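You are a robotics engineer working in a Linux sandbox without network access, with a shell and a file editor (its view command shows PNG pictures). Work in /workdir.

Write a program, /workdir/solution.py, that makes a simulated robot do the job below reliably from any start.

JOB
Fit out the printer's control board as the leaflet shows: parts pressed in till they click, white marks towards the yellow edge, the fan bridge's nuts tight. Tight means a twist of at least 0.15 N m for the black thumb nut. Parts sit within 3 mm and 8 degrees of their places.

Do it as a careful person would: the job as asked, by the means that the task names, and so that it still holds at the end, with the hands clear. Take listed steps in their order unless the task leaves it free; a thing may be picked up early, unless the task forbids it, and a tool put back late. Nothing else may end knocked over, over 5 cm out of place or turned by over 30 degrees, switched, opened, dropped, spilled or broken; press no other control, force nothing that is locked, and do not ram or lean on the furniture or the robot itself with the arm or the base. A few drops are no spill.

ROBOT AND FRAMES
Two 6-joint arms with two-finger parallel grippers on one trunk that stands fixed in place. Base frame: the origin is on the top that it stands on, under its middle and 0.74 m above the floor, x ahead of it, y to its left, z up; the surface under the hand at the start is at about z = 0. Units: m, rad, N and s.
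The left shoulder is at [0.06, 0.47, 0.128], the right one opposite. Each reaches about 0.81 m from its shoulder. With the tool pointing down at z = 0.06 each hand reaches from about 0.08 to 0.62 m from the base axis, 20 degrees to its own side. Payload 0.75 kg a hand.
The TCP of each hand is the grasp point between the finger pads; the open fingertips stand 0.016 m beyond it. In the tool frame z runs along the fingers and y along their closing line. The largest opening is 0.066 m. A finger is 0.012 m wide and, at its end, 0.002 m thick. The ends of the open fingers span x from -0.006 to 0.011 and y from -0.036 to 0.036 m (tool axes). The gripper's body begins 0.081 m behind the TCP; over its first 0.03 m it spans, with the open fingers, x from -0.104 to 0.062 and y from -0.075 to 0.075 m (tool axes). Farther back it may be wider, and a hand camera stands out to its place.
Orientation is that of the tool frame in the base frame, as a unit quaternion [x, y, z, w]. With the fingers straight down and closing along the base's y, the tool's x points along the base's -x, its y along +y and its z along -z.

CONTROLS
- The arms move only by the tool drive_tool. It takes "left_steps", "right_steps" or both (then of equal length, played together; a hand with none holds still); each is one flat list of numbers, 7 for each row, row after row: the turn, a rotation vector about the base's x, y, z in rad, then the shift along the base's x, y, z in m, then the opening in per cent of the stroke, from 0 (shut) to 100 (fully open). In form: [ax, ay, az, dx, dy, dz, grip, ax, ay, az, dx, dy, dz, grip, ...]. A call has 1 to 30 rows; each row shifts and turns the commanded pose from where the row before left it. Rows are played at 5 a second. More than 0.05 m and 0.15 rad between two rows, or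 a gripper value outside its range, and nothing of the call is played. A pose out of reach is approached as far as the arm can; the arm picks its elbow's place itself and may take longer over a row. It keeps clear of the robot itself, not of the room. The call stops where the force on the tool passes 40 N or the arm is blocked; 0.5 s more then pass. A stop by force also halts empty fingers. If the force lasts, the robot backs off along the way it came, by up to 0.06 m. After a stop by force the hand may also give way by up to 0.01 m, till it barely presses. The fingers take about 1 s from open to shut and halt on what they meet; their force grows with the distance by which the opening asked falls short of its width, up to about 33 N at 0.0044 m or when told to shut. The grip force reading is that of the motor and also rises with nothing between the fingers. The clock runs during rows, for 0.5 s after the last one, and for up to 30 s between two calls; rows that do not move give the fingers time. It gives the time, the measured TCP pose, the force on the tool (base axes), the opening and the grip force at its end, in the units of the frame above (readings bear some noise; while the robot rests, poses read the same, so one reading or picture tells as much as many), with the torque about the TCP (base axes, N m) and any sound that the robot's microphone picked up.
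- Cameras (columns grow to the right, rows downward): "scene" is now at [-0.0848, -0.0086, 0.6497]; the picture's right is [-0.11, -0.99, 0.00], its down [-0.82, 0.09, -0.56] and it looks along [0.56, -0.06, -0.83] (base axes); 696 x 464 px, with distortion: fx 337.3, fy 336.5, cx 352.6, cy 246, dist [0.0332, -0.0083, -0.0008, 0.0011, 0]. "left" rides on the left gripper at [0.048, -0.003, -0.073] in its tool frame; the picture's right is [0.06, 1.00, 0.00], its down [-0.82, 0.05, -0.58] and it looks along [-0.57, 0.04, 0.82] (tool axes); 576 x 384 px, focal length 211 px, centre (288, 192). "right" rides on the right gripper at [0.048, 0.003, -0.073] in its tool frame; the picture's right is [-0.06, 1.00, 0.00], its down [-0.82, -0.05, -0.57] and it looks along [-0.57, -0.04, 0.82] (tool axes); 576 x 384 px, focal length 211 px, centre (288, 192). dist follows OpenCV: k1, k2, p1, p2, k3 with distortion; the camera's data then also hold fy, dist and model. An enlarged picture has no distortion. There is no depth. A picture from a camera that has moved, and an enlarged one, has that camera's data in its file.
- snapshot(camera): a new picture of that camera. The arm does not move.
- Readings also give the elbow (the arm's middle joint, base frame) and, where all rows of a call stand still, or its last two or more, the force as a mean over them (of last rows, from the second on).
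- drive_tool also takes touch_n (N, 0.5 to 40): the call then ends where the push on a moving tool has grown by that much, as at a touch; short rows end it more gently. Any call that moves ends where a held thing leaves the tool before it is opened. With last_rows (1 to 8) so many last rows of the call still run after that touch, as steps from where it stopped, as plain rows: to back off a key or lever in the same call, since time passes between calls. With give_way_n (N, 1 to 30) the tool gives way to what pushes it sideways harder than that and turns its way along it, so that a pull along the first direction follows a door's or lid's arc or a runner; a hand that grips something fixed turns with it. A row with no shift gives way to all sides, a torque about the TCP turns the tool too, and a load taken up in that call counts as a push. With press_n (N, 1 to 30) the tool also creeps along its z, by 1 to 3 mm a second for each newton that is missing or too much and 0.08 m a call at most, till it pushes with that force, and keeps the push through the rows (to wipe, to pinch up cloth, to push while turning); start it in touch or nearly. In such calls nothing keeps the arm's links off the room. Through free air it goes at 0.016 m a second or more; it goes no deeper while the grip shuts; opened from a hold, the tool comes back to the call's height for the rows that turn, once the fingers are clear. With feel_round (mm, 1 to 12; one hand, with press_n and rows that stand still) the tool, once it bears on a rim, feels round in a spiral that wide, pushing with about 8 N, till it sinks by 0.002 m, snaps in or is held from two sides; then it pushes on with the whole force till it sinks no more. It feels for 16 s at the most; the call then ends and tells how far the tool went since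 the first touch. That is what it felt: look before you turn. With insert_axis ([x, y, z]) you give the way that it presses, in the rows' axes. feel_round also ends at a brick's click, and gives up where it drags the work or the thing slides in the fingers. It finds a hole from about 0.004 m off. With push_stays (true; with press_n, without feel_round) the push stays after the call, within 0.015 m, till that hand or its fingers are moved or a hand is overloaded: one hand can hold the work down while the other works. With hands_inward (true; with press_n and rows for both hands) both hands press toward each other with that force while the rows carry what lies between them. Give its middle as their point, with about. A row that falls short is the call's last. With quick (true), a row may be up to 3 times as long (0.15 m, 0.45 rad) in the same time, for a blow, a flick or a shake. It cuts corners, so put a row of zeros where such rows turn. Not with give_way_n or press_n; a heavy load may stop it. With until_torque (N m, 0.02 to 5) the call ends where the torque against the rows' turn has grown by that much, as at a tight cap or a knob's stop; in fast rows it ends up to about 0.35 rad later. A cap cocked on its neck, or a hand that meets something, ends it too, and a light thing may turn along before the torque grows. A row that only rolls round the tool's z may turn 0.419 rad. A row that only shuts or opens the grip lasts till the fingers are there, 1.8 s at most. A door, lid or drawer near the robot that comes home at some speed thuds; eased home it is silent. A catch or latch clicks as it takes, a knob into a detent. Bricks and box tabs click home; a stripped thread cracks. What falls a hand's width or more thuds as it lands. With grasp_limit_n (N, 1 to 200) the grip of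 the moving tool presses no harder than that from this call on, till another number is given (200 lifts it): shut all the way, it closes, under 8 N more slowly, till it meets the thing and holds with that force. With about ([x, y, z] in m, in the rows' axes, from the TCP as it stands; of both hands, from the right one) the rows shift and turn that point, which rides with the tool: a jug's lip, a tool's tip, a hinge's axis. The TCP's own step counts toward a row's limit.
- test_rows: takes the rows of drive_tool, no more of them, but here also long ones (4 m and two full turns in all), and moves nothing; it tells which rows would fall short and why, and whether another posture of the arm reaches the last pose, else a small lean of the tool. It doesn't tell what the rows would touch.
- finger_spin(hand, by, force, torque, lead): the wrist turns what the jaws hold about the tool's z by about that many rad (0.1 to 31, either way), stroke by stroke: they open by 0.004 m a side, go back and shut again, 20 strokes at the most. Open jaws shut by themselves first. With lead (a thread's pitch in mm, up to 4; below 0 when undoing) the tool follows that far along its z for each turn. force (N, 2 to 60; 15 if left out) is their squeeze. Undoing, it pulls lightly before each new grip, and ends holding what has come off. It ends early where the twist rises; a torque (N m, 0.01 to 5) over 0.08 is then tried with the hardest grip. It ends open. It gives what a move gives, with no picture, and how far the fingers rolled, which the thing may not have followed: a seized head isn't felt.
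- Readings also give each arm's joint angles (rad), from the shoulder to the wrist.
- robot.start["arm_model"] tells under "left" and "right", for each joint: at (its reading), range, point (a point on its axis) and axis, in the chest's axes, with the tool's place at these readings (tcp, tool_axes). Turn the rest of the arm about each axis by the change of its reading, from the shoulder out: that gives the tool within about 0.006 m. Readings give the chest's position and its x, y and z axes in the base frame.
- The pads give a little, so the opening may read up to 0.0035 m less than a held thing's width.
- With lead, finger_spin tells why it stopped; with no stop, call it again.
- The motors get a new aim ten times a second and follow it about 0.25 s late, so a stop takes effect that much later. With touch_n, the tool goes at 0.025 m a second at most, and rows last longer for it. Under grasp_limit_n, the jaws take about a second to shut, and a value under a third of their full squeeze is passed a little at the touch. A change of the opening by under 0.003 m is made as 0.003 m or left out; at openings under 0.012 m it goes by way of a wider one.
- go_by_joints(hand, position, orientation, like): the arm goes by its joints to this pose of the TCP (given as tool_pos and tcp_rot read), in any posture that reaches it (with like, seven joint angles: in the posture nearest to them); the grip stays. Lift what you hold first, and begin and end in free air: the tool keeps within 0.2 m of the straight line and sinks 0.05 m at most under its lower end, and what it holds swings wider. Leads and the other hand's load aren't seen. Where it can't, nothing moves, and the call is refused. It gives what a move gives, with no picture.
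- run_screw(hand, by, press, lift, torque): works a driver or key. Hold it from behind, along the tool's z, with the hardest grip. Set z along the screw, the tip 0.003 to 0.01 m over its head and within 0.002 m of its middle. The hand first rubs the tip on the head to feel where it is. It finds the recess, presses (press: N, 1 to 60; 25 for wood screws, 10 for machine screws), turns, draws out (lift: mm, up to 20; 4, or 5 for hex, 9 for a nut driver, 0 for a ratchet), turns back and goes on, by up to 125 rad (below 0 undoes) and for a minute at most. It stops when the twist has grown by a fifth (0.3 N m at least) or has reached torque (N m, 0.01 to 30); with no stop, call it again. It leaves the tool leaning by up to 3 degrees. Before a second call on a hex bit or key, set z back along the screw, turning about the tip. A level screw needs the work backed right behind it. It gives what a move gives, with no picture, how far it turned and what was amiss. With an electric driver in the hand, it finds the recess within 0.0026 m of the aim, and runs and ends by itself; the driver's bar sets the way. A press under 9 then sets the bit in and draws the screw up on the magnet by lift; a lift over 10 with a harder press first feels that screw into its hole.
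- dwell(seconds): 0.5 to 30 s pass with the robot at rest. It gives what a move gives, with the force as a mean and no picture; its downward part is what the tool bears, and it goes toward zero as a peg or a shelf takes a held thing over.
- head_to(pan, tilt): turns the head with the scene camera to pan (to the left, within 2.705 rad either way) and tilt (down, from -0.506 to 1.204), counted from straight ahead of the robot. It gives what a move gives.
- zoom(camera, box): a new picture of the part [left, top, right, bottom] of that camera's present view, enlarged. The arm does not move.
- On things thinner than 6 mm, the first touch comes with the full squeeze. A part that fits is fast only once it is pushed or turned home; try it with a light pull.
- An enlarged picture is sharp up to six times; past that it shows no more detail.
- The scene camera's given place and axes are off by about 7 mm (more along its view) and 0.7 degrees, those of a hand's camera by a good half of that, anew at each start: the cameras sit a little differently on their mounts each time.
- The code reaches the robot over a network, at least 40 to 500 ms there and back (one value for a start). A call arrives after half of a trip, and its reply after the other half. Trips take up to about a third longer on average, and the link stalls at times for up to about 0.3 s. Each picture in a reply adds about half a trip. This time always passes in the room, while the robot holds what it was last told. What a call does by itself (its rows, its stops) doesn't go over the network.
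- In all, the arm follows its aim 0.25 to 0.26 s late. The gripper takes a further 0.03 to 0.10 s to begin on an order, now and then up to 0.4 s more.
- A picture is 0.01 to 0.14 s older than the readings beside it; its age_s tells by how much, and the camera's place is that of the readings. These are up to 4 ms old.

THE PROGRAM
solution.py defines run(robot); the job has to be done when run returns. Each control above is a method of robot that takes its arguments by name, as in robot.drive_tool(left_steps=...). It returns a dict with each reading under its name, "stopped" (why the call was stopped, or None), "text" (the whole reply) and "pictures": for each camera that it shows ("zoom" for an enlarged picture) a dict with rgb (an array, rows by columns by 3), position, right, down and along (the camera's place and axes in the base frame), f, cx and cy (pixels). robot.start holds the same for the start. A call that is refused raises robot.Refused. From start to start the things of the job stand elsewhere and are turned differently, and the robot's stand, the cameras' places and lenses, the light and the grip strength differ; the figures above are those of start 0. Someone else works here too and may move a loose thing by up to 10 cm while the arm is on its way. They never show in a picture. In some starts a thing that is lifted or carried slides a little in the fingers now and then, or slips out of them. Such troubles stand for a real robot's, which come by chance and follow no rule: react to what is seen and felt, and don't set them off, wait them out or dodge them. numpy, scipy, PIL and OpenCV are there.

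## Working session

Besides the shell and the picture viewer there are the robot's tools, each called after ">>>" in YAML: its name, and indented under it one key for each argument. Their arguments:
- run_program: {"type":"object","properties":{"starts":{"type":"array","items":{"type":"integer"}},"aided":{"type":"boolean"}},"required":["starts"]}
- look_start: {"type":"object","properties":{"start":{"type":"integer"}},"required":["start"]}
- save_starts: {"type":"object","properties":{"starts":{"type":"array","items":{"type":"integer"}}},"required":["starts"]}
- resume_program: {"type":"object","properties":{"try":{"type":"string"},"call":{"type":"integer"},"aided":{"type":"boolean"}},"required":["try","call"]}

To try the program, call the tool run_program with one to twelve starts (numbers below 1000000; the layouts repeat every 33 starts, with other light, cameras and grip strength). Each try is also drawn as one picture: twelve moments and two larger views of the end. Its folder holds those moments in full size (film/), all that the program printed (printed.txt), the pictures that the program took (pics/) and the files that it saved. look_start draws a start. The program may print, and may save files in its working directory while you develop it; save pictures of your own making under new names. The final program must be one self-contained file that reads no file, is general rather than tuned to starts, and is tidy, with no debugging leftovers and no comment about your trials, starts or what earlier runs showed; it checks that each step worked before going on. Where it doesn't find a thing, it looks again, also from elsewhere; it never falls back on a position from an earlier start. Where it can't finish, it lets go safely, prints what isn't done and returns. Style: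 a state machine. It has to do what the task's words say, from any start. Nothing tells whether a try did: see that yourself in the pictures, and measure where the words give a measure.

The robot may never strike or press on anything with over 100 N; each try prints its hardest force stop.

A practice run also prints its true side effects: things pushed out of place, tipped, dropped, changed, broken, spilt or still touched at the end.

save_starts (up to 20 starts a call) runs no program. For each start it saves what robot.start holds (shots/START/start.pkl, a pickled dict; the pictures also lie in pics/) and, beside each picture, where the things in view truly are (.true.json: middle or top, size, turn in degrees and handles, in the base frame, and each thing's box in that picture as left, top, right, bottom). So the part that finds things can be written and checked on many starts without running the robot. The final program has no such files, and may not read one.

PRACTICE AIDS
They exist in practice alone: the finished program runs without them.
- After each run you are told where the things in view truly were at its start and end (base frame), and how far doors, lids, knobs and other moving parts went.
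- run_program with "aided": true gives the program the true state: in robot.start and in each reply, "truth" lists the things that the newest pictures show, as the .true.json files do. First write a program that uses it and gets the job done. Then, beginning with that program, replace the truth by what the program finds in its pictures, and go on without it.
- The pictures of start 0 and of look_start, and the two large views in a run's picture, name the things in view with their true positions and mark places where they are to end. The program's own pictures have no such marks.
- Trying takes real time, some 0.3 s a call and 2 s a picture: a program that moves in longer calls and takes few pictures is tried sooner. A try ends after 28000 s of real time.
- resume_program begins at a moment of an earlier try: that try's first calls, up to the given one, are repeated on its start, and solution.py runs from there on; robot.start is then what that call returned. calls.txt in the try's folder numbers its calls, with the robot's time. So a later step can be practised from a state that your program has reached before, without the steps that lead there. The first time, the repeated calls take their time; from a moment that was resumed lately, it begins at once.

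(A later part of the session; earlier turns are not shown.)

```bash
cd /workdir && cat src/30_vision.py
```

```text
# ---------------------------------------------------------------------------------------------
# Matching models to pictures
# ---------------------------------------------------------------------------------------------

def ramp(value, middle, width):
    return np.clip((value - middle) / width + 0.5, 0, 1)


def colour_maps(rgb):
    """For each colour, how much every pixel looks like it; in `rgb`, a lit white is about 1."""
    hue, saturation, value = cv2.split(cv2.cvtColor(np.ascontiguousarray(rgb, "f") + 0.02, cv2.COLOR_RGB2HSV))
    maps = [np.exp(-0.5 * (((hue - h + 180) % 360 - 180) / spread) ** 4 / 4) * ramp(saturation, least, 0.2)
            * ramp(value, 0.08, 0.06) for h, spread, least in HUES.values()]
    plain = 1 - ramp(saturation, 0.33, 0.2)
    dark = 1 - ramp(value, 0.4, 0.25)
    return np.array(maps + [dark * np.maximum(plain, 1 - ramp(value, 0.15, 0.1)),
                            plain * ramp(value, 0.3, 0.3), 0.5 + 0.2 * plain], "f")


class Picture:
    """A pinhole picture, balanced to white, with the pose of its camera in the base frame."""

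    def __init__(self, rgb, focal, centre, camera):
        self.rgb, self.focal, self.centre, self.camera = rgb, float(focal), np.array(centre, float), camera
        self.size = np.array(rgb.shape[1::-1])
        self._tone = None

    @classmethod
    def of(cls, shot, white):
        u, _, vt = np.linalg.svd(np.c_[shot["right"], shot["down"], shot["along"]])
        rgb = shot["rgb"]
        if "dist" in shot:
            lens = np.array([[shot["f"], 0, shot["cx"]], [0, shot["fy"], shot["cy"]], [0, 0, 1.0]])
            pinhole = lens.copy()
            pinhole[1, 1] = shot["f"]
            rgb = cv2.undistort(rgb, lens, np.array(shot["dist"], float), None, pinhole)
        return cls(rgb.astype("f") / np.asarray(white, "f"), shot["f"], (shot["cx"] - 0.5, shot["cy"] - 0.5),
                   pose(u @ vt, 1000 * np.array(shot["position"])))

    @property
    def tone(self):
        """The picture with its shadows lifted, for finding edges."""
        if self._tone is None:
            self._tone = cv2.GaussianBlur(np.sqrt(self.rgb + 0.02) * 230, (0, 0), 0.8)
        return self._tone

    def project(self, points):
        """Pixels of points in the camera's frame."""
        return self.focal * points[..., :2] / np.maximum(points[..., 2:], 1.0) + self.centre

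    def ray(self, pixel):
        pixel = np.asarray(pixel, float)
        return unit(np.concatenate([(pixel - self.centre) / self.focal, np.ones(pixel.shape[:-1] + (1,))], -1))

    def shows(self, points, margin=3):
        pixel = self.project(points)
        return (points[..., 2] > 15) & np.all((pixel >= margin) & (pixel <= self.size - 1 - margin), axis=-1)

    def scaled(self, factor):
        size = np.maximum(8, np.round(self.size * factor)).astype(int)
        factor = size[0] / self.size[0]
        rgb = cv2.resize(self.rgb, None, fx=factor, fy=factor, interpolation=cv2.INTER_AREA)
        return Picture(rgb, self.focal * factor, (self.centre + 0.5) * factor - 0.5, self.camera)

    def window(self, target, half_width, scale):
        """A square picture that looks straight at a point of the camera's frame, `scale` pixels to the mm."""
        focal, half = scale * norm(target), int(half_width * scale)
        source = self.scaled(1.5 * focal / self.focal) if focal < 0.6 * self.focal else self
        R = align(Z, target)
        lens = [np.array([[f, 0, c[0]], [0, f, c[1]], [0, 0, 1.0]])
                for f, c in ((source.focal, source.centre), (focal, (half, half)))]
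        rgb = cv2.warpPerspective(source.rgb, lens[0] @ R @ np.linalg.inv(lens[1]), (2 * half + 1,) * 2,
                                  flags=cv2.INTER_LINEAR | cv2.WARP_INVERSE_MAP, borderMode=cv2.BORDER_REPLICATE)
        return Picture(rgb, focal, (half, half), self.camera @ pose(R)), pose(R)


class Cues:
    """Maps that score a model's face points by their colour and its edge points by their direction."""
    BINS = 12

    def __init__(self, picture, surroundings=True):
        self.picture = picture
        likeness = colour_maps(picture.rgb)
        telling = 1.0
        if surroundings:
            cell = np.clip(np.sqrt(picture.rgb) * 17, 0, 19).astype(int) @ np.array([400, 20, 1])
            rim = np.ones(cell.shape, bool)
            rim[len(rim) // 7:-(len(rim) // 7), len(rim) // 7:-(len(rim) // 7)] = False
            telling = 1 / (1 + 150 * np.bincount(cell[rim], minlength=8000)[cell] / rim.sum())
        colour = likeness * telling - 0.7 * (1 - likeness)
        colour[COLOURS.index("metal")] = likeness[COLOURS.index("metal")] - 0.6
        tone = np.sqrt(picture.rgb + 0.02) * 230
        gx, gy = cv2.Sobel(tone, -1, 1, 0) / 8, cv2.Sobel(tone, -1, 0, 1) / 8
        xx, xy, yy = (np.einsum("ijk,ijk->ij", a, b) for a, b in ((gx, gx), (gx, gy), (gy, gy)))
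        total = xx + yy + 1e-6
        strength = total / (total + 40)
        edges = []
        for a in np.arange(self.BINS) * np.pi / self.BINS:
            s, c = np.float32(np.sin(a)), np.float32(np.cos(a))
            share = (xx * s * s - 2 * xy * s * c + yy * c * c) / total
            share *= share
            edges.append(strength * share * share - 0.22)
        self.sharp = np.concatenate([colour, edges]).astype("f")
        self._blurred = {}

    def maps(self, blur):
        if blur not in self._blurred:
            maps = np.array([cv2.GaussianBlur(m, (0, 0), blur) for m in self.sharp])
            maps[len(COLOURS):] = (maps[len(COLOURS):] + 0.22) * np.sqrt(max(1.0, blur)) - 0.22
            maps[:, [0, -1]], maps[:, :, [0, -1]] = 0, 0
            self._blurred[blur] = maps
        return self._blurred[blur]

    def layers(self, colours, directions):
        """Map index of face points with these colours, then of edge points with these directions."""
        bins = np.round(directions * self.BINS / np.pi).astype(int) % self.BINS + len(COLOURS)
        return np.concatenate([np.broadcast_to(colours, bins.shape[:-1] + colours.shape[-1:]), bins], -1)

    def lookup(self, blur, layers, u, v):
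        maps = self.maps(blur)
        _, rows, columns = maps.shape
        u, v = np.clip(u + 0.5, 0, columns - 1).astype(np.int32), np.clip(v + 0.5, 0, rows - 1).astype(np.int32)
        return maps.ravel().take((layers * (rows * columns)).astype(np.int32) + v * columns + u)

    def scorer(self, T, sight):
        """A function that scores small moves (turns about a pivot, shifts) of the model at pose T."""
        picture = self.picture
        edge = carry(T, sight.edge)
        along = picture.project(edge + sight.tangent @ T[:3, :3].T) - picture.project(edge)
        layers = self.layers(sight.colour, np.arctan2(along[:, 1], along[:, 0]))
        points = np.vstack([carry(T, sight.face), edge])
        weight = np.r_[np.full(len(sight.face), sight.face_area), EDGE_WORTH * sight.edge_weight].astype("f")

        def score(steps, pivot, blur):
            R = Rotation.from_rotvec(steps[:, :3]).as_matrix().astype("f")
            moved = R @ (points - pivot).T.astype("f") + (pivot + steps[:, 3:]).astype("f")[:, :, None]
            scale = np.float32(picture.focal) / np.maximum(moved[:, 2], 1)
            u, v = (moved[:, k] * scale + np.float32(picture.centre[k]) for k in (0, 1))
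            return self.lookup(blur, layers, u, v) @ weight / weight.sum(), float(weight.sum())

        return score


EDGE_WORTH = 4.0  # mm2 of matching face that one mm of matching edge is worth


@dataclass
class Fit:
    """A model's pose in a camera's frame, with the evidence for it."""
    pose: np.ndarray
    edges: float = 0.0      # share of its visible edges that the picture has
    colour: float = 0.0     # share of its visible faces that have their colour
    score: float = 0.0      # evidence in all, to rank poses of one model in one picture
    seen: float = 0.0       # mm of visible edge
    information: np.ndarray = field(default_factory=lambda: np.zeros((6, 6)))

    @property
    def covariance(self):
        """Of the turn about the fit's pivot and of the shift, in the model's axes."""
        return np.linalg.inv(self.information + np.diag([4.0] * 3 + [1e-3] * 3))


class Matcher:
    """Fits one shape to one picture. `hidden` are (shape, pose in the camera's frame) that may cover it."""

    def __init__(self, picture, shape, near, hidden=(), margin=10.0):
        self.picture, self.shape, self.hidden = picture, shape, hidden
        self.large = shape.radius > 60
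        if self.large:
            self.coarse, self.to_coarse = picture.scaled(min(1.0, 260 / picture.size[0])), np.eye(4)
        else:
            self.coarse, from_coarse = picture.window(near, shape.radius + margin, 2.0)
            self.to_coarse = inverse(from_coarse)
        self.cues = Cues(self.coarse, surroundings=not self.large)

    def sight(self, T, faces, edges):
        eye = inverse(T)[:3, 3]

        def wanted(points):
            points = carry(T, points)
            keep = self.picture.shows(points)
            for shape, place in self.hidden:
                k = np.flatnonzero(keep & shape_may_cover(shape, place, points))
                if len(k):
                    keep[k] = shape.cast(inverse(place)[:3, 3], points[k] @ place[:3, :3])[0] > 0.995
            return keep

        if self.large:
            half = self.picture.size / 2
            distance = norm(carry(T, self.shape.middle))
            low, high = [(self.picture.size * s - self.picture.centre) / self.picture.focal * distance for s in (0, 1)]
            corners = carry(T, self.shape.hull)
            if corners[:, 2].min() > 15:
                spread = corners[:, :2] / corners[:, 2:] * distance
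                low, high = np.maximum(low, spread.min(0)), np.minimum(high, spread.max(0))
            rays, area = ray_grid(low, np.maximum(high, low + 1), distance, 2 * faces, T[:3, :3].T)
        else:
            rays, area = self.shape.rays_from(eye, faces)
        return self.shape.sight(eye, rays, area, wanted, edges)

    def search(self, T, pivot, spread, rounds=(2.0, 2.0, 1.2, 1.2, 0.7), count=150):
        """Seeks the best pose near T. `spread` is the doubt in turn about the pivot and in shift."""
        sight = self.sight(T, 260, 320)
        if len(sight.edge) < 8:
            return T
        start = self.to_coarse @ T
        score, centre = self.cues.scorer(start, sight), carry(start, pivot)
        root = twice(start) @ spread
        pixel = norm(centre) / self.coarse.focal
        reach = np.sqrt((root[3:5] ** 2).sum(1)).max()
        mean, scatter = np.zeros(6), np.eye(6)
        if reach > 2 * pixel:
            line = np.linspace(-2.5, 2.5, int(np.clip(5 * reach / (2 * pixel), 5, 31)) | 1)
            across = np.linalg.svd(root[3:5])[2][:2]
            tries = np.array(list(itertools.product(line, line))) @ across
            mean = tries[np.argmax(score(tries @ root.T, centre, rounds[0])[0] - 0.004 * (tries ** 2).sum(1))]
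            scatter -= across.T @ across * (1 - min(1.0, 2.5 * pixel / reach))
        for blur in rounds:
            tries = mean + RANDOM.normal(size=(count, 6)) @ scatter.T
            tries[0] = mean
            order = np.argsort(0.002 * (tries ** 2).sum(1) - score(tries @ root.T, centre, blur)[0])
            best, weight = tries[order[:count // 10]], np.linspace(2, 0.2, count // 10)
            drift = best - mean
            mean = weight @ best / weight.sum()
            scatter = np.linalg.cholesky(0.75 * (drift.T * weight) @ drift / weight.sum() + 0.2 * scatter @ scatter.T
                                         + 1e-6 * np.eye(6))
        return inverse(self.to_coarse) @ nudge(root @ mean, centre) @ start

    def edge_offsets(self, T, sight, reach):
        """Seeks each edge point's edge across its direction: the normals, offsets in pixels and contrasts."""
        picture, points = self.picture, carry(T, sight.edge)
        pixel = picture.project(points)
        along = unit(picture.project(points + 0.1 * sight.tangent @ T[:3, :3].T) - pixel)
        normal = np.c_[-along[:, 1], along[:, 0]]
        step = max(0.6, reach / 9)
        offsets = np.arange(-int(reach / step) - 2, int(reach / step) + 3) * step
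        line = (pixel[:, None] + offsets[None, :, None] * normal[:, None]).astype("f")
        stride = max(1.3, 0.25 * picture.focal / points[:, 2].mean())
        profiles = [cv2.remap(picture.tone, line + (s * stride * along[:, None]).astype("f"), None, cv2.INTER_LINEAR,
                              borderMode=cv2.BORDER_REPLICATE) for s in (-1, 0, 1)]
        mean = sum(profiles) / 3
        rise, aslant = (mean[:, 2:] - mean[:, :-2]) / (2 * step), (profiles[2] - profiles[0])[:, 1:-1] / (2 * stride)
        contrast = np.sqrt(np.einsum("ijk,ijk->ij", rise, rise))
        clean = contrast - 1.5 * np.sqrt(np.einsum("ijk,ijk->ij", aslant, aslant))
        offsets = offsets[1:-1]
        peak = (contrast[:, 1:-1] >= contrast[:, :-2]) & (contrast[:, 1:-1] >= contrast[:, 2:])
        merit = peak * np.sqrt(np.clip(clean[:, 1:-1], 0, 25)) * np.exp(-(offsets[1:-1] / reach) ** 2)
        row, k = np.arange(len(pixel)), merit.argmax(1) + 1
        a, b, c = contrast[row, k - 1], contrast[row, k], contrast[row, k + 1]
        offset = offsets[k] + step * np.clip(0.5 * (a - c) / (a - 2 * b + c - 1e-6), -0.5, 0.5)
        return normal, offset, np.where(merit.max(1) > 0, clean[row, k], 0) * picture.shows(points)

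    def jacobian(self, T, points, normal, pivot):
        """Pixels that edge points move along their normals per turn about the pivot and shift, in model axes."""
        seen = carry(T, points)
        depth = seen[:, 2:]
        pull = self.picture.focal * np.c_[normal / depth, -(normal * seen[:, :2]).sum(1)[:, None] / depth ** 2]
        pull = pull @ T[:3, :3]
        return np.c_[np.cross(points - pivot, pull), pull]

    def refine(self, T, pivot, spread, prior=None, reaches=(1.2, 0.7, 0.4), most=700):
        """Draws the model's edges onto the picture's. `reaches` are in mm; the pose `prior` holds it lightly."""
        prior = T if prior is None else prior
        hold = np.linalg.inv(spread @ spread.T)
        scale = self.picture.focal / norm(carry(T, pivot))
        sight = None
        for n, reach in enumerate(reaches):
            if n % 2 == 0:
                sight = self.sight(T, 300 if n >= len(reaches) - 2 else 1, most)
            if len(sight.edge) < 8:
                return Fit(T)
            reach = max(reach * scale, 1.5 + reach * 1.5)
            for _ in range(2):
                normal, offset, contrast = self.edge_offsets(T, sight, reach)
                J = self.jacobian(T, sight.edge, normal, pivot)
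                found = np.clip((contrast - 0.7) / 2.5, 0, 1)
                trust = found * sight.edge_weight / (3 * max(1.0, 0.12 * scale) ** 2)
                back, step = gap(np.eye(4), inverse(T) @ prior, pivot), np.zeros(6)
                for width in (0.6, 0.35, 0.22, 0.22):
                    weight = trust / (1 + ((offset - J @ step) / (width * reach)) ** 2) ** 2
                    information = (J.T * weight) @ J
                    step = np.linalg.solve(information + hold, (J.T * weight) @ offset + hold @ back)
                T = T @ nudge(step, pivot)
        match = found * np.exp(-0.5 * ((offset - J @ step) / max(0.7, 0.14 * scale)) ** 2)
        pixel = self.coarse.project(carry(self.to_coarse @ T, sight.face))
        colour = self.cues.lookup(0.7, sight.colour, pixel[:, 0], pixel[:, 1])
        length = sight.edge_weight.sum()
        return Fit(T, float(match @ sight.edge_weight / length), float(np.mean(colour > -0.2)) if len(colour) else 0.0,
                   float(colour.sum() * sight.face_area + EDGE_WORTH * (match - 0.35) @ sight.edge_weight),
                   float(length), information)

    def track(self, T, spread, pivot=None, tries=3, enough=0.7):
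        """The best fit near the expected pose T."""
        pivot = self.shape.middle if pivot is None else pivot
        fits = [self.refine(T, pivot, spread)]
        for _ in range(tries):
            if len(fits) > 1 and max(fits, key=lambda fit: fit.score).edges > enough:
                break
            fits.append(self.refine(self.search(T, pivot, spread), pivot, spread, T))
        return max(fits, key=lambda fit: fit.score)

    def templates(self, distance):
        """The shape as seen from all round: per view its orientation, flat points, colours, directions, weights."""
        key = 170.0 if distance < 350 else 750.0
        if key not in self.shape.templates:
            views = []
            for k in np.arange(110) + 0.5:
                height, bearing = 1 - k / 55, k * 2.399963
                flat = np.sqrt(1 - height ** 2)
                R = facing([flat * np.cos(bearing), flat * np.sin(bearing), height]).T
                eye = self.shape.middle - key * R[2]
                sight = self.shape.sight(eye, *self.shape.rays_from(eye, 70), most=150)
                local = (np.vstack([sight.face, sight.edge]) - eye) @ R.T
                along = sight.tangent @ R.T
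                weight = np.r_[np.full(len(sight.face), sight.face_area), EDGE_WORTH * sight.edge_weight]
                views.append((R, (key * (local[:, 0] + 1j * local[:, 1]) / local[:, 2]).astype("F"), sight.colour,
                              np.arctan2(along[:, 1], along[:, 0]), weight.astype("f")))
            self.shape.templates[key] = views
        return self.shape.templates[key]

    def recognise(self, symmetry, slack=2.0, keep=10):
        """Fits the shape, in any orientation, to what lies in the middle of the window. The best come first."""
        distance = self.coarse.focal / 2.0
        rolls = np.arange(24) * np.pi / 12
        line = np.arange(-slack, slack + 0.1, 2.0)
        shifts = (line[:, None] + 1j * line).ravel().astype("F")
        guesses = []
        for R, flat, colours, directions, weight in self.templates(distance):
            body = colours == np.bincount(colours).argmax()
            offset = flat[:len(colours)][body].mean()
            spots = 2.0 * (np.exp(1j * rolls).astype("F")[:, None, None] * (flat - offset) + shifts[:, None])
            layers = self.cues.layers(colours, directions + rolls[:, None])[:, None]
            half = np.float32(self.coarse.centre[0])
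            scores = self.cues.lookup(2.0, layers, spots.real + half, spots.imag + half) @ weight
            for k in np.argsort(-scores.max(1))[:3]:
                at = shifts[scores[k].argmax()] - np.exp(1j * rolls[k]) * offset
                guesses.append((scores[k].max(), turn(rolls[k] * Z) @ R, [at.real, at.imag, distance]))
        chosen = []
        for _, R, at in sorted(guesses, key=lambda guess: -guess[0]):
            T = inverse(self.to_coarse) @ pose(R, at) @ shift(-self.shape.middle)
            if all(angle_between(T @ S, other) > 28 * DEG for other in chosen for S in symmetry):
                chosen.append(T)
                if len(chosen) == keep:
                    break
        return chosen


def shape_may_cover(shape, place, points):
    """Whether the rays to these points of the camera's frame pass the shape's bounding sphere."""
    middle = carry(place, shape.middle)
    rays = unit(points)
    return np.linalg.norm(middle - (rays @ middle)[:, None] * rays, axis=1) < shape.radius


def doubt(angle, distance, T=None, depth=None):
    """Spread of a pose in model axes; with `depth`, that is the doubt along the camera's line of sight."""
    spread = np.diag([angle] * 3 + [distance] * 3).astype(float)
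    if depth is not None:
        ray = unit(inverse(T)[:3, 3])
        spread[3:, 3:] += (depth - distance) * np.outer(ray, ray)
    return spread
```

```bash
cd /workdir && cat src/40_kinematics.py src/50_rig.py src/55_calibration.py
```

```text
# ---------------------------------------------------------------------------------------------
# Kinematics
# ---------------------------------------------------------------------------------------------

SHOULDERS = {"left": np.array([60.0, 470.0, 128.0]), "right": np.array([60.0, -470.0, 128.0])}
UPPER_ARM, UPPER_BEND, FOREARM, WRIST_TO_TCP = 305.85, 0.196, 300.0, 199.7
# Joints: waist, shoulder, elbow, forearm roll, wrist pitch, wrist roll. The wrist never passes straight.
JOINT_LOW = np.array([-2.6, -1.6, 0.25, -2.9, 0.3, -2.9])
JOINT_HIGH = np.array([2.6, 1.15, 2.95, 2.9, 2.1, 2.9])
JOINT_AXES = (2, 1, 1, 2, 1, 2)
DOWN = np.diag([-1.0, 1.0, -1.0])


def spin(axis, angle):
    """Rotation matrices about one of the three axes, for an array of angles."""
    angle = np.asarray(angle, float)
    R = np.zeros(angle.shape + (3, 3))
    a, b = (axis + 1) % 3, (axis + 2) % 3
    R[..., axis, axis] = 1
    R[..., a, a] = R[..., b, b] = np.cos(angle)
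    R[..., b, a] = np.sin(angle)
    R[..., a, b] = -R[..., b, a]
    return R


def links(hand, joints):
    """Poses of the six links, each at its joint, and of the tool; for an array of postures."""
    joints = np.asarray(joints, float)
    T = np.broadcast_to(shift(SHOULDERS[hand]), joints.shape[:-1] + (4, 4))
    lengths = {2: UPPER_ARM * np.array([np.sin(UPPER_BEND), 0, np.cos(UPPER_BEND)]), 3: FOREARM * Z}
    chain = []
    for k, axis in enumerate(JOINT_AXES):
        step = np.broadcast_to(shift(lengths.get(k, 0)), T.shape).copy()
        step[..., :3, :3] = spin(axis, joints[..., k])
        T = T @ step
        chain.append(T)
    return chain + [T @ shift(WRIST_TO_TCP * Z)]


def forward(hand, joints):
    return links(hand, joints)[-1]


def backward(hand, T):
    """Joints for an array of tool poses; an arm that would have to be longer is stretched straight."""
    R = T[..., :3, :3]
    wrist = T[..., :3, 3] - WRIST_TO_TCP * R[..., 2] - SHOULDERS[hand]
    out, span = np.hypot(wrist[..., 0], wrist[..., 1]), np.linalg.norm(wrist, axis=-1)
    waist = np.arctan2(wrist[..., 1], wrist[..., 0])
    bend = np.arccos(np.clip((span ** 2 - UPPER_ARM ** 2 - FOREARM ** 2) / (2 * UPPER_ARM * FOREARM), -1, 1))
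    lean = np.arctan2(out, wrist[..., 2]) - np.arctan2(FOREARM * np.sin(bend), UPPER_ARM + FOREARM * np.cos(bend))
    W = np.swapaxes(spin(2, waist) @ spin(1, lean + bend), -1, -2) @ R
    return np.stack([waist, lean - UPPER_BEND, bend + UPPER_BEND, np.arctan2(W[..., 1, 2], W[..., 0, 2]),
                     np.arccos(np.clip(W[..., 2, 2], -1, 1)), np.arctan2(W[..., 2, 1], -W[..., 2, 0])], -1)


def leeway(joints):
    """How far the joint nearest to its limit is from it; below zero, the posture is out of range."""
    return np.minimum(joints - JOINT_LOW, JOINT_HIGH - joints).min(-1)


def joint_effects(hand, joints, point):
    """Turn, and shift of a point that rides on the tool, per rad of each joint (one column each)."""
    chain = links(hand, joints)
    axes = np.array([T[:3, axis] for T, axis in zip(chain, JOINT_AXES)])
    return np.c_[axes, np.cross(axes, point - np.array([T[:3, 3] for T in chain[:6]]))].T


def gravity_loads(hand, joints):
    """Torque of the arm's weight about each joint, in N m."""
    chain = links(hand, joints)
    weights = [(1, (30, 0, 200), 8.0), (2, (0, 0, 140), 7.0), (4, (0, 0, 40), 2.0), (5, (-12, 0, 85), 7.0)]
    loads = np.zeros(np.shape(joints))
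    for link, middle, newtons in weights:
        at = chain[link][..., :3, :3] @ np.array(middle, float) + chain[link][..., :3, 3]
        for k in range(1, link + 1):
            reach, axis = (at - chain[k][..., :3, 3]) / 1000, chain[k][..., :3, JOINT_AXES[k]]
            loads[..., k] += newtons * (reach[..., 0] * axis[..., 1] - reach[..., 1] * axis[..., 0])
    return loads
# ---------------------------------------------------------------------------------------------
# The robot
# ---------------------------------------------------------------------------------------------

class Trouble(Exception):
    """A step did not work out."""


SAG = np.zeros(6)  # rad that each joint gives per N m of load


class Camera:
    """Takes pictures. `mount` is its pose on whatever carries it."""

    def __init__(self, robot, name):
        shot = robot.start["pictures"][name]
        self.robot, self.name = robot, name
        self.white = np.percentile(shot["rgb"].reshape(-1, 3), 98, axis=0)
        self.lens = Picture.of(shot, self.white)
        self.barrel = np.array(shot.get("dist", (0, 0))[:2], float)
        self.mount = self.lens.camera

    @property
    def pose(self):
        return self.mount

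    def snapshot(self):
        return self.develop(self.robot.snapshot(camera=self.name)["pictures"][self.name])

    def close_up(self, points):
        """An enlarged picture that holds these points of the base frame."""
        seen = carry(inverse(self.pose), np.reshape(points, (-1, 3)))
        flat = seen[:, :2] / np.maximum(seen[:, 2:], 15)
        square = np.minimum((flat ** 2).sum(1, keepdims=True), 2)
        pixels = self.lens.focal * flat * (1 + self.barrel[0] * square + self.barrel[1] * square ** 2) + self.lens.centre
        size, low, high = self.lens.size, pixels.min(0), pixels.max(0)
        half = np.ceil(size[0] * np.clip(((high - low) / size).max(), 1 / 6, 1) / 6) * np.array([3, 2])
        corner = np.round(np.clip((low + high) / 2, half, size - half) - half)
        box = [int(value) for value in (*corner, *(corner + 2 * half))]
        return self.develop(self.robot.zoom(camera=self.name, box=box)["pictures"]["zoom"])

    def develop(self, shot):
        picture = Picture.of(shot, self.white)
        picture.camera = self.pose
        return picture


class Arm(Camera):
    """An arm with its camera. `motors` are its joints as read, `joints` as they truly stand."""

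    def __init__(self, robot, name):
        super().__init__(robot, name)
        self.offsets = np.zeros(6)
        self.read(robot.start)
        self.mount = inverse(self.tool) @ self.mount
        self.aim = self.motors.copy()   # the joints that the motors pull towards
        self.grip = self.opening        # the opening asked for
        self.load = None                # the part that it holds, if any
        side = np.sign(SHOULDERS[name][1])
        self.home = backward(name, pose(DOWN, (300, side * 560, 250)))

    def read(self, reply):
        self.motors = backward(self.name, pose(Rotation.from_quat(reply[self.name + "_tcp_rot"]).as_matrix(),
                                               1000 * np.array(reply[self.name + "_tool_pos"])))
        self.opening = 1000 * reply[self.name + "_opening"]
        self.force = np.array(reply.get(self.name + "_mean force", reply[self.name + "_wrist_force"]))
        self.update()

    def update(self):
        self.joints = self.motors + self.slack(self.motors)
        self.tool = forward(self.name, self.joints)

    def slack(self, joints):
        return self.offsets + SAG * gravity_loads(self.name, joints)

    @property
    def pose(self):
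        return self.tool @ self.mount

    def fingers(self):
        """The fingers, with their poses in the base frame."""
        return [(shape, self.tool @ place) for shape, place in finger_places(self.opening)]

    def dead_band(self):
        """How far each joint stays behind its aim, for friction."""
        wrist = self.tool[:3, 3] - WRIST_TO_TCP * self.tool[:3, 2] - SHOULDERS[self.name]
        return np.array([2.3, 2 + 0.022 * norm(wrist[:2]), 5.5, 3, 3, 2.3]) / 1000

    def line(self, goal, stride):
        """Postures along a straight way of the fingertips to a tool pose, at most `stride` mm apart."""
        step, tips = gap(self.tool, goal, TIP), carry(self.tool, TIP)
        count = int(max(norm(step[3:]) / stride, norm(step[:3]) / 0.1)) + 1
        return backward(self.name, np.array([nudge(step * k / count, tips) @ self.tool for k in range(1, count + 1)]))


class Rig:
    """The robot's calls, with the joints' friction allowed for."""

    def __init__(self, robot):
        self.robot = robot
        self.arms = [Arm(robot, "left"), Arm(robot, "right")]
        self.scene = Camera(robot, "scene")

    def other(self, arm):
        return self.arms[1 - self.arms.index(arm)]

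    def call(self, control, **arguments):
        try:
            reply = getattr(self.robot, control)(**arguments)
        except self.robot.Refused as refusal:
            raise Trouble(f"{control} was refused: {refusal}") from None
        for arm in self.arms:
            arm.read(reply)
        return reply

    def rows(self, arm, steps, **options):
        """Plays steps (turn, shift in mm) of one arm's aim, with its grip as set."""
        grip = float(np.clip(100 * arm.grip / FULL_OPENING, 0, 100))
        flat = [float(value) for step in steps for value in (*step[:3], *(np.array(step[3:]) / 1000), grip)]
        return self.call("drive_tool", **{arm.name + "_steps": flat}, **options)

    def follow(self, arm, postures, rest=0, **options):
        """Leads an arm through these postures, one to a row. Returns the last reply."""
        band, start = arm.dead_band(), arm.motors
        last, aim, steps = start, arm.aim, []
        lead, pushed = np.clip(aim - start, -band, band), np.zeros(6, bool)
        for wanted in postures - arm.slack(postures):
            moving = np.abs(wanted - last) > 0.0006
            lead, pushed = np.where(moving, np.sign(wanted - last) * band, lead), pushed | moving
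            last = np.where(moving, wanted, last)
            step = gap(forward(arm.name, aim), forward(arm.name, last + lead))
            pieces = int(max(norm(step[:3]) / 0.145, norm(step[3:]) / 48)) + 1
            steps += [step / pieces] * pieces
            aim = last + lead
        steps += [np.zeros(6)] * rest
        for first in range(0, len(steps), 30):
            reply = self.rows(arm, steps[first:first + 30], **options)
            if reply["stopped"]:
                arm.aim = arm.motors.copy()
                return reply
        arm.aim = np.where(pushed, arm.motors + lead, np.clip(aim, arm.motors - band, arm.motors + band))
        return reply

    def move(self, arm, goal, stride=12.0, rest=1):
        """Moves the tool straight to a pose."""
        postures = arm.line(goal, stride)
        if leeway(postures).min() < -0.1 or norm(gap(forward(arm.name, postures[-1]), goal)[3:]) > 1:
            raise Trouble("a pose is out of reach")
        if self.follow(arm, postures, rest)["stopped"]:
            raise Trouble("the arm met something")

    def settle(self, arm, goal, across=0.6, along=1.0, tries=6, point=TIP):
        """Corrects the tool till a point of it is within so many mm of its goal, across and along the fingers."""
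        for attempt in range(tries + 1):
            error = twice(goal).T @ gap(arm.tool, goal, point)
            ease = 1 + 0.15 * max(0, attempt - 2)
            if norm(error[3:5]) < across * ease and abs(error[5]) < along * ease and norm(error[:3]) < 1.2 * DEG:
                return True
            if attempt < tries:
                self.move(arm, goal)
        return False

    def set_grip(self, arm, opening, **options):
        arm.grip = float(np.clip(opening, 0, FULL_OPENING))
        return self.rows(arm, [np.zeros(6)], **options)
# ---------------------------------------------------------------------------------------------
# Calibration
# ---------------------------------------------------------------------------------------------

JOINT_PLAY = np.array([1, 1, 1.2, 2.5, 2.5, 3]) / 1000  # rad by which a joint may stand off its calibrated reading


class Calibration:
    """Kalman filter for the board's pose, the cameras' mounts and the offsets of the arms' joints."""

    def __init__(self, rig, board):
        self.rig, self.board = rig, board
        doubts = {"board": [0.002, 0.002, 0.05, 15, 15, 3], "scene": [0.012] * 3 + [8] * 3, "sag": [0, .002, .003, .02, .02, .02]}
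        for arm in rig.arms:
            doubts[arm.name], doubts[arm.name + " joints"] = [0.007] * 3 + [3] * 3, [0.025, 0.02, 0.025, 0.05, 0.05, 0.05]
        self.slots = {name: slice(6 * k, 6 * k + 6) for k, name in enumerate(doubts)}
        self.covariance = np.diag(np.ravel(list(doubts.values())) ** 2)

    def model(self, camera, point, joints=None):
        """How the board seems to move at a point, for errors in the unknowns; and the covariance from joint play."""
        H, noise, eye = np.zeros((6, len(self.covariance))), np.diag([1e-4] * 3 + [0.05] * 3) ** 2, camera.pose
        if camera is not self.rig.scene:
            joints = camera.joints if joints is None else joints
            effects, eye = joint_effects(camera.name, joints, point), forward(camera.name, joints) @ camera.mount
            H[:, self.slots[camera.name + " joints"]] = -effects
            H[:, self.slots["sag"]] = -effects * gravity_loads(camera.name, joints)
            noise = noise + (effects * JOINT_PLAY ** 2) @ effects.T
        H[:, self.slots[camera.name]] = -lever(point - eye[:3, 3]) @ twice(eye)
        H[:, self.slots["board"]] = lever(point - self.board[:3, 3])
        return H, noise

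    def spread(self, camera, pivot):
        """Doubt about where the camera will see the board, in the board's axes."""
        H, noise = self.model(camera, carry(self.board, pivot))
        axes = twice(self.board)
        return np.linalg.cholesky(axes.T @ (H @ self.covariance @ H.T + noise) @ axes)

    def gain(self, arm, joints):
        """How much a look at the board from this posture would tell."""
        H, noise = self.model(arm, self.board[:3, 3], joints)
        return np.linalg.slogdet(np.eye(6) + H @ self.covariance @ H.T @ np.linalg.inv(noise + np.diag([4e-6] * 3 + [0.1] * 3)))[1]

    def see_board(self, camera, fit, pivot):
        total = np.zeros(len(self.covariance))
        for _ in range(3):
            H, noise = self.model(camera, carry(self.board, pivot))
            noise = noise + twice(self.board) @ fit.covariance @ twice(self.board).T
            K = self.covariance @ H.T @ np.linalg.inv(H @ self.covariance @ H.T + noise)
            step = K @ (gap(self.board, camera.pose @ fit.pose, pivot) + H @ total) - total
            total += step
            self.apply(step)
        self.covariance -= K @ H @ self.covariance

    def see_fingers(self, arm, fit):
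        expected = inverse(arm.mount)
        H = np.zeros((6, len(self.covariance)))
        H[:, self.slots[arm.name]] = -lever(carry(expected, TIP))
        noise = twice(expected) @ (fit.covariance + np.diag([0.008] * 3 + [0.15] * 3) ** 2) @ twice(expected).T
        K = self.covariance @ H.T @ np.linalg.inv(H @ self.covariance @ H.T + noise)
        self.apply(K @ gap(expected, fit.pose, TIP))
        self.covariance -= K @ H @ self.covariance

    def allow_board_shift(self, distance):
        self.covariance[self.slots["board"], self.slots["board"]] += np.diag([0, 0, distance / 150, distance, distance, 0]) ** 2

    def apply(self, step):
        self.board = nudge(step[self.slots["board"]], self.board[:3, 3]) @ self.board
        for camera in self.rig.arms + [self.rig.scene]:
            camera.mount = camera.mount @ nudge(step[self.slots[camera.name]], np.zeros(3))
        SAG[:] += step[self.slots["sag"]]
        for arm in self.rig.arms:
            arm.offsets += step[self.slots[arm.name + " joints"]]
            arm.update()
```

```bash
cd /workdir && cat src/60_room.py src/70_survey.py dev/debug.py dev/x1.py dev/lib.py dev/build.py dev/mont.py
```

```text
# ---------------------------------------------------------------------------------------------
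# Ways through the room
# ---------------------------------------------------------------------------------------------

# Balls that cover an arm: link, middle, radius.
ARM_BALLS = ([(1, (0, 0, z), 55) for z in (100, 200)] + [(2, (0, 0, z), 52) for z in (0, 70, 140)]
             + [(2, (0, 0, z), 42) for z in (200, 250, 300)]
             + [(6, (0, 0, -150), 45), (6, (3, 0, -2), 24), (6, (2, 0, -40), 38), (6, (52, 0, -80), 22)]
             + [(6, (x, 0, -120), 36) for x in (-45, -82)] + [(6, (0, y, -92), 33) for y in (-52, 0, 52)])
BALL_RADII = np.array([radius for _, _, radius in ARM_BALLS], float)

TABLE = Shape([block(3000, 3000, (-100, 0), "white")], 500)
CLUTTER = Shape([block(3000, 3000, (-100, 32), "white")], 500)
MAST = Shape([column(-15, 0, 65, (0, 60), "black"), block((-110, 25), 70, (0, 560), "black"),
              block((-160, -20), 150, (540, 760), "black")], 20)
LEAFLET = Shape([block((170, 420), 540, (-60, 300), "white")], 30)  # in the board's frame


def arm_balls(arm, postures, opening):
    """Middles and radii of balls that cover an arm and what it holds, for an array of postures."""
    chain = links(arm.name, postures)
    balls = ARM_BALLS + [(6, (3, side * (opening / 2 + 6), z), radius) for side in (-1, 1) for z, radius in ((4, 15), (-42, 32))]
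    if arm.load is not None:
        body, held = arm.load.kind.body, arm.load.held
        size = body.high - body.low
        count = int(size.max() / np.sort(size)[1] + 0.5)
        long = np.eye(3)[size.argmax()] * size.max()
        balls = balls + [(6, carry(held, body.middle + long * ((k + 0.5) / count - 0.5)), norm(size - long * (1 - 1 / count)) / 2)
                         for k in range(count)]
    middles = [chain[link][..., :3, :3] @ np.array(middle, float) + chain[link][..., :3, 3] for link, middle, _ in balls]
    return np.stack(middles, -2), np.array([radius for _, _, radius in balls], float)


class Room:
    """Plans the arms' ways round the board, the leaflet, the camera's mast and each other."""

    def __init__(self, rig):
        self.rig = rig
        self.obstacles = [(CLUTTER, np.eye(4)), (MAST, np.eye(4))]

    def furnish(self, board):
        fitted = Shape([block((-70, 72), 220, (-60, 36), "metal"), block((20, 68), 220, (0, 62), "metal")], 50)
        self.obstacles[2:] = [(fitted, board), (LEAFLET, board)]

    def clearance(self, arm, postures, alone=False):
        """Free room round the arm in each of these postures."""
        middles, radii = arm_balls(arm, postures, max(arm.opening, arm.grip))
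        free = np.min([shape.distance(carry(inverse(place), middles)) for shape, place in self.obstacles], 0)
        near_base = np.linalg.norm(middles[..., 8:, :2] - SHOULDERS[arm.name][:2], axis=-1) - 95
        free[..., 8:] = np.minimum(free[..., 8:], np.maximum(near_base, middles[..., 8:, 2] - 330))
        if not alone:
            other = self.rig.other(arm)
            theirs, their_radii = arm_balls(other, other.joints, other.opening)
            free = np.minimum(free, (np.linalg.norm(middles[..., None, :] - theirs, axis=-1) - their_radii).min(-1))
        return (free - radii).min(-1)

    @staticmethod
    def leg(arm, start, end):
        """Postures from one to another, a row apart, slower at both ends."""
        probe = forward(arm.name, np.linspace(start, end, 9))
        steps = np.array([gap(a, b) for a, b in zip(probe, probe[1:])])
        rows = 8 * max(np.linalg.norm(steps[:, :3], axis=1).max() / 0.135, np.linalg.norm(steps[:, 3:], axis=1).max() / 40,
                       np.abs(end - start).max() / 8 / 0.2)
        pace = np.r_[0.5, np.ones(int(rows)), 0.5, 0.2]
        return start + np.outer(np.cumsum(pace) / pace.sum(), end - start)

    def is_free(self, arm, start, end):
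        """Whether the way keeps its distance, or at least comes no nearer than its ends are."""
        count = int(np.abs(end - start) @ [14, 14, 10, 6, 6, 4]) + 3
        free = self.clearance(arm, np.linspace(start, end, count))
        share = np.linspace(0, 1, count)
        needed = np.minimum(20, np.minimum(free[0] - 2 + 2.5 * count * share, free[-1] - 2 + 2.5 * count * (1 - share)))
        return bool((free >= needed).all())

    def route(self, arm, goal):
        """The postures to pass on the way to a goal, ending with it."""
        start = arm.joints
        if self.is_free(arm, start, goal):
            return [goal]
        raised = [[backward(arm.name, shift(lift * Z - back * T[:3, 2]) @ T)
                   for lift, back in ((50, 0), (0, 60), (110, 0), (60, 60), (170, 0))] for T in forward(arm.name, [start, goal])]
        stops = np.vstack(raised + [arm.home] + [a + (b - a) * share + RANDOM.normal(size=(25, 6)) * [0.2, 0.25, 0.3, 0.2, 0.3, 0.2]
                                                 for a, b in ((start, goal), (arm.home, goal), (arm.home, start)) for share in (0.3, 0.7)])
        stops = stops[(leeway(stops) > 0) & (self.clearance(arm, stops) > 20)]

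        def length(a, b):
            return np.linalg.norm((a - b) * [3, 3, 2.5, 1, 1, 0.7], axis=-1)

        first, last = [], []
        for stop in stops[np.argsort(length(start, stops) + length(stops, goal))]:
            there, back = self.is_free(arm, start, stop), self.is_free(arm, stop, goal)
            if there and back:
                return [stop, goal]
            first, last = first + [stop] * there, last + [stop] * back
        pairs = sorted(itertools.product(first[:15], last[:15]), key=lambda pair: length(start, pair[0]) + length(*pair) + length(pair[1], goal))
        for a, b in pairs:
            if self.is_free(arm, a, b):
                return [a, b, goal]
        raise Trouble("there is no free way")

    def travel(self, arm, goal):
        """Takes the arm to a posture."""
        for _ in range(2):
            stops = [arm.joints] + self.route(arm, goal)
            if self.rig.follow(arm, np.vstack([self.leg(arm, a, b) for a, b in zip(stops, stops[1:])]), 1)["stopped"]:
                raise Trouble("the arm met something on its way")
            if norm(gap(arm.tool, forward(arm.name, goal))[3:]) < 25 and np.abs(arm.joints - goal).max() < 0.5:
                return
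        raise Trouble("the arm did not get there")
# ---------------------------------------------------------------------------------------------
# Looking at the bench
# ---------------------------------------------------------------------------------------------

MAT_COLOUR = np.array([0.64, 0.71, 0.77])


def in_view(camera, things):
    """Shapes with poses in the base frame, as poses in a camera's frame."""
    return [(shape, inverse(camera.pose) @ place) for shape, place in things]


def on_plane(picture, pixel, height):
    """The point at this height that a pixel shows."""
    ray, eye = picture.ray(pixel) @ picture.camera[:3, :3].T, picture.camera[:3, 3]
    return eye + ray * ((height - eye[2]) / np.minimum(ray[..., 2:], -0.05))


class Bench:
    """What is known of the board and of the parts about it."""

    def __init__(self, robot):
        self.rig = Rig(robot)
        self.room = Room(self.rig)
        self.calibration = None
        self.parts = []

    @property
    def board(self):
        return self.calibration.board

    def covers(self, camera, but=None):
        """What may hide things from a camera: the fingers, and the parts that are held or fitted."""
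        things = [finger for arm in self.rig.arms for finger in arm.fingers()]
        things += [(PALM, arm.tool) for arm in self.rig.arms if arm is not camera]
        return in_view(camera, things)

    def park(self, arm):
        if np.abs(arm.joints - arm.home).max() > 0.1:
            self.room.travel(arm, arm.home)

    def balance(self, camera, picture):
        """Sets a camera's white from the mat beside the board."""
        spots = np.array([(x, side * y, 8 - BOARD_HEIGHT) for x in range(-130, 131, 20) for y in range(150, 351, 20) for side in (-1, 1)])
        spots = carry(inverse(picture.camera) @ self.board, spots)
        u, v = picture.project(spots[picture.shows(spots)]).astype(int).T
        colours = cv2.blur(picture.rgb, (3, 3))[v, u]
        colours = colours[colours.sum(1) >= np.percentile(colours.sum(1), 50)] if len(colours) > 30 else []
        if len(colours):
            camera.white = camera.white * np.median(colours, 0) / MAT_COLOUR

    def find_board(self):
        """Finds the board with the scene camera, among the green patches in view."""
        scene = self.rig.scene
        overview = scene.snapshot()
        green = (colour_maps(overview.rgb)[COLOURS.index("board")] > 0.5).astype("u1")
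        _, _, stats, middles = cv2.connectedComponentsWithStats(cv2.morphologyEx(green, cv2.MORPH_CLOSE, np.ones((5, 5))))
        yellow = cv2.dilate(colour_maps(overview.rgb)[COLOURS.index("gold")], np.ones((5, 5)))
        patches = [(np.sum(yellow[top:top + height + 5, left:left + width] > 0.5) / area, middle)
                   for (left, top, width, height, area), middle in zip(stats[1:], middles[1:]) if area > 800]
        for _, middle in sorted(patches, key=lambda patch: -patch[0])[:4]:
            guess = shift(on_plane(overview, middle, BOARD_HEIGHT))
            picture = scene.close_up(carry(guess, BOARD.hull * 1.25))
            fit = Matcher(picture, BOARD, None).track(inverse(scene.pose) @ guess, doubt(0.04, 10), tries=5, enough=0.5)
            if fit.edges > 0.4:
                seen = scene.pose @ fit.pose
                self.calibration = Calibration(self.rig, pose(spin(2, np.arctan2(seen[1, 0], seen[0, 0])), (*seen[:2, 3], BOARD_HEIGHT)))
                self.calibration.see_board(scene, fit, BOARD.middle)
                self.balance(scene, overview)
                self.room.furnish(self.board)
                return
        raise Trouble("the board is not in view")

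    def see_board(self, camera, picture, pivot=BOARD.middle):
        """Fits the board to a picture and learns from it. Returns the fit, or None."""
        fit = Matcher(picture, BOARD, None, self.covers(camera)).track(
            inverse(camera.pose) @ self.board, 1.5 * self.calibration.spread(camera, pivot), pivot, tries=4, enough=0.5)
        if fit.edges < 0.4 or fit.seen < 150:
            return None
        self.calibration.see_board(camera, fit, pivot)
        self.room.furnish(self.board)
        return fit

    def see_fingers(self, arm):
        """Learns from the fingertips where the hand's camera sits."""
        tips = Shape([(corners + side * arm.opening / 2 * Y, colour, 0.0) for side in (-1, 1)
                      for corners, colour, _ in finger(side)[:1]], 0.7)
        expected = inverse(arm.mount)
        picture = arm.close_up(carry(arm.tool, [(x, y * (arm.opening / 2 + 18), z) for x, z in ((16, 20), (-10, -5)) for y in (-1, 1)]))
        fit = Matcher(picture, tips, carry(expected, TIP)).track(expected, doubt(0.008, 2.5), TIP, tries=4, enough=0.4)
        if fit.edges > 0.25:
            self.calibration.see_fingers(arm, fit)

    def viewpoints(self, arm, target, distances, count=600, lowest=40 * DEG):
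        """Random postures in which the hand's camera sees a point just above its fingers."""
        up, bearing = np.arcsin(RANDOM.uniform(np.sin(lowest), 1, count)), RANDOM.uniform(-np.pi, np.pi, count)
        eyes = shift(target) @ np.tile(np.eye(4), (count, 1, 1))
        eyes[:, :3, :3] = spin(2, bearing) @ spin(1, np.pi / 2 + up) @ spin(2, RANDOM.uniform(-np.pi, np.pi, count))
        eyes[:, :3, 3] -= eyes[:, :3, 2] * RANDOM.uniform(*distances, (count, 1))
        tools = eyes @ pose(spin(0, -24 * DEG)) @ inverse(arm.mount)
        postures = backward(arm.name, tools)
        postures = postures[(leeway(postures) > 0.1) & (postures[:, 4] > 0.65)]
        return postures[self.room.clearance(arm, postures) > 30]

    def calibrate(self, arm):
        """Looks at the board from several postures, to learn how the arm truly stands."""
        arm.grip, seen = FULL_OPENING, 0
        for attempt in range(12):
            postures = self.viewpoints(arm, self.board[:3, 3], (170, 420))
            postures = postures[np.argsort(np.abs(postures - arm.joints).max(1))[:60]]
            merit = [self.calibration.gain(arm, joints) - 0.5 * np.abs(joints - arm.joints).max() for joints in postures]
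            self.room.travel(arm, postures[np.argmax(merit)])
            if attempt == 0:
                self.balance(arm, arm.snapshot())
            seen += self.see_board(arm, arm.close_up(carry(self.board, BOARD.hull * 1.15))) is not None
            if seen == 6:
                self.park(arm)
                for opening in (60, 22):
                    self.rig.set_grip(arm, opening)
                    self.see_fingers(arm)
                return
        raise Trouble(f"the {arm.name} camera does not find the board")
# development aids, appended to the program
import pickle as _pickle, time as _time, sys as _sys
_sys.path.insert(0,'/workdir/dev')
np.set_printoptions(precision=2,suppress=True,linewidth=170)
_LOG=open('log.txt','w',buffering=1); _CLOCK=[0.0,0]; _FITS=open('fits.pkl','wb')
def say(*a): print('[%4.0f #%d]'%tuple(_CLOCK),*a,file=_LOG)
def _wrap(cls,name,after=None,before=None):
    f=getattr(cls,name)
    def g(self,*a,**k):
        if before: before(self,*a,**k)
        r=f(self,*a,**k)
        if after: after(r,self,*a,**k)
        return r
    setattr(cls,name,g)
def _called(r,self,control,**k):
    _CLOCK[0]=r['clock']; _CLOCK[1]+=1
    if 'truth' in r: TRUTH[:]=r['truth']
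    extra=[l for l in r['text'].split('\n') if not l.startswith(('clock','left_','right_','chest','head pan','left joints','right joints','truth'))]
    if r['stopped'] or extra: say('   reply',control,r['stopped'],' | '.join(extra)[:400])
TRUTH=[]
_wrap(Rig,'call',_called)
def _developed(P,self,shot):
    _CLOCK[1]+=1; P.number=_CLOCK[1]; P.white=self.white; P.cam=self.name
_wrap(Camera,'develop',_developed)
def _name(shape):
    for k,v in globals().items():
        for o in (v.values() if isinstance(v,dict) else v if isinstance(v,list) else [v]):
            if o is shape: return k
            if isinstance(o,Kind) and o.shape is shape: return o.name
    return 'other'
def _tracked(fit,self,T,spread,pivot=None,**k):
    P=self.picture; pv=self.shape.middle if pivot is None else pivot; g=twice(T).T@gap(T,fit.pose,pv); sd=np.sqrt(np.diag(fit.covariance))
    say('   track',getattr(P,'cam',''),getattr(P,'number',''),_name(self.shape),'e %.2f c %.2f seen %.0f'%(fit.edges,fit.colour,fit.seen),'moved',g[:3]/DEG,g[3:],'sd',sd[:3]/DEG,sd[3:])
    _pickle.dump(dict(n=getattr(P,'number',0),cam=getattr(P,'cam',''),white=getattr(P,'white',1),camera=P.camera,name=_name(self.shape),solids=self.shape.solids,spacing=self.shape.spacing,T=T,spread=spread,pivot=pivot,fit=fit.__dict__,hidden=[(s.solids,p) for s,p in self.hidden]),_FITS); _FITS.flush()
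_wrap(Matcher,'track',_tracked)
def report(b):
    c=b.calibration; sd=np.sqrt(np.diag(c.covariance)); u=np.r_[[1/DEG]*3,1,1,1]
    say('board',c.board[:3,3],turn_vector(c.board[:3,:3])/DEG,'sd',sd[c.slots['board']]*u)
    for a in b.rig.arms: say(a.name,a.offsets/DEG,'sd',sd[c.slots[a.name+' joints']]/DEG,'mount',a.mount[:3,3],'sd',sd[c.slots[a.name]]*u,a.white)
    say('sag',SAG/DEG,sd[c.slots['sag']]/DEG,'cpu',_time.process_time())
def run(robot):
    b=Bench(robot); rig=b.rig
    for a in rig.arms: rig.move(a,shift([-20,0,30])@a.tool,40)
    for a in rig.arms: b.park(a)
    b.find_board(); report(b)
    for a in rig.arms: b.calibrate(a)
    report(b)
    for a in rig.arms:
        b.calibrate(a)
    report(b)
    a=rig.arms[0]
    for k in range(8):
        goal=pose(spin(2,RANDOM.uniform(-1.5,0.5))@DOWN,[RANDOM.uniform(200,400),RANDOM.uniform(200,500),120])
        b.room.travel(a,backward(a.name,shift([0,0,40])@goal)); out=[]
        for j in range(6):
            rig.move(a,goal); e=gap(goal,a.tool,TIP); out.append('%.1f %.1f %.1f (%.1f)'%(*e[3:],norm(e[:3])/DEG))
        say(' | '.join(out))
import sys,pickle,time,glob,json; sys.path.insert(0,'/workdir/dev')
for _f in sorted(glob.glob('/workdir/src/*.py')): exec(compile(open(_f).read(),_f,'exec'))
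from mont import mont,lab
np.set_printoptions(precision=2,suppress=True,linewidth=160)
def show(pic,scale=1,gamma=0.75): return cv2.resize((np.clip(pic.rgb[:,:,::-1]*0.85,0,1)**gamma*255).astype('u1'),None,fx=scale,fy=scale,interpolation=cv2.INTER_CUBIC)
def over(im,shape,pic,T,scale=1,colour=(255,255,0),size=10):
    s=shape.sight(inverse(T)[:3,3],np.array([[0,0,1.]]),1,None,3000); Pc=carry(T,s.edge)
    for u in (pic.project(Pc[Pc[:,2]>5])+.5)*scale-.5:
        if np.abs(u).max()<5000: cv2.circle(im,tuple(int(x) for x in np.round(u*16)),size,colour,-1,cv2.LINE_AA,4)
    return im
def draw(shape,pic,T,scale=1): return over(show(pic,scale),shape,pic,T,scale)
def tool_of(r,h): return pose(Rotation.from_quat(r[h+'_tcp_rot']).as_matrix(),1000*np.array(r[h+'_tool_pos']))
import sys,glob
src='\n\n'.join(open(f).read() for f in sorted(glob.glob('/workdir/src/*.py')))
for f in sys.argv[1:]: src+='\n\n'+open('/workdir/dev/%s.py'%f).read()
compile(src,'solution.py','exec'); open('/workdir/solution.py','w').write(src); print(src.count('\n'),'lines')
import sys,pickle,cv2,numpy as np
def mont(ims,cols,w=None):
    ims=[cv2.resize(i,(w,int(round(w*i.shape[0]/i.shape[1]))),interpolation=cv2.INTER_AREA) if w else i for i in ims]
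    H=max(i.shape[0] for i in ims);W=max(i.shape[1] for i in ims)
    rows=(len(ims)+cols-1)//cols
    o=np.zeros((rows*H,cols*W,3),np.uint8)
    for k,i in enumerate(ims): o[k//cols*H:k//cols*H+i.shape[0],k%cols*W:k%cols*W+i.shape[1]]=i
    return o
def lab(i,t):
    i=np.ascontiguousarray(i); cv2.putText(i,str(t),(4,16),0,0.55,(0,0,0),3); cv2.putText(i,str(t),(4,16),0,0.55,(255,255,255),1); return i
if __name__=='__main__':
    L=pickle.load(open(sys.argv[1],'rb')); idx=eval(sys.argv[2])
    cv2.imwrite(sys.argv[5] if len(sys.argv)>5 else 'v/a.png',mont([lab(L[k]['pic']['rgb'][:,:,::-1].copy(),'%d %s'%(k,L[k]['tag'])) for k in idx],int(sys.argv[3]),int(sys.argv[4])))
```

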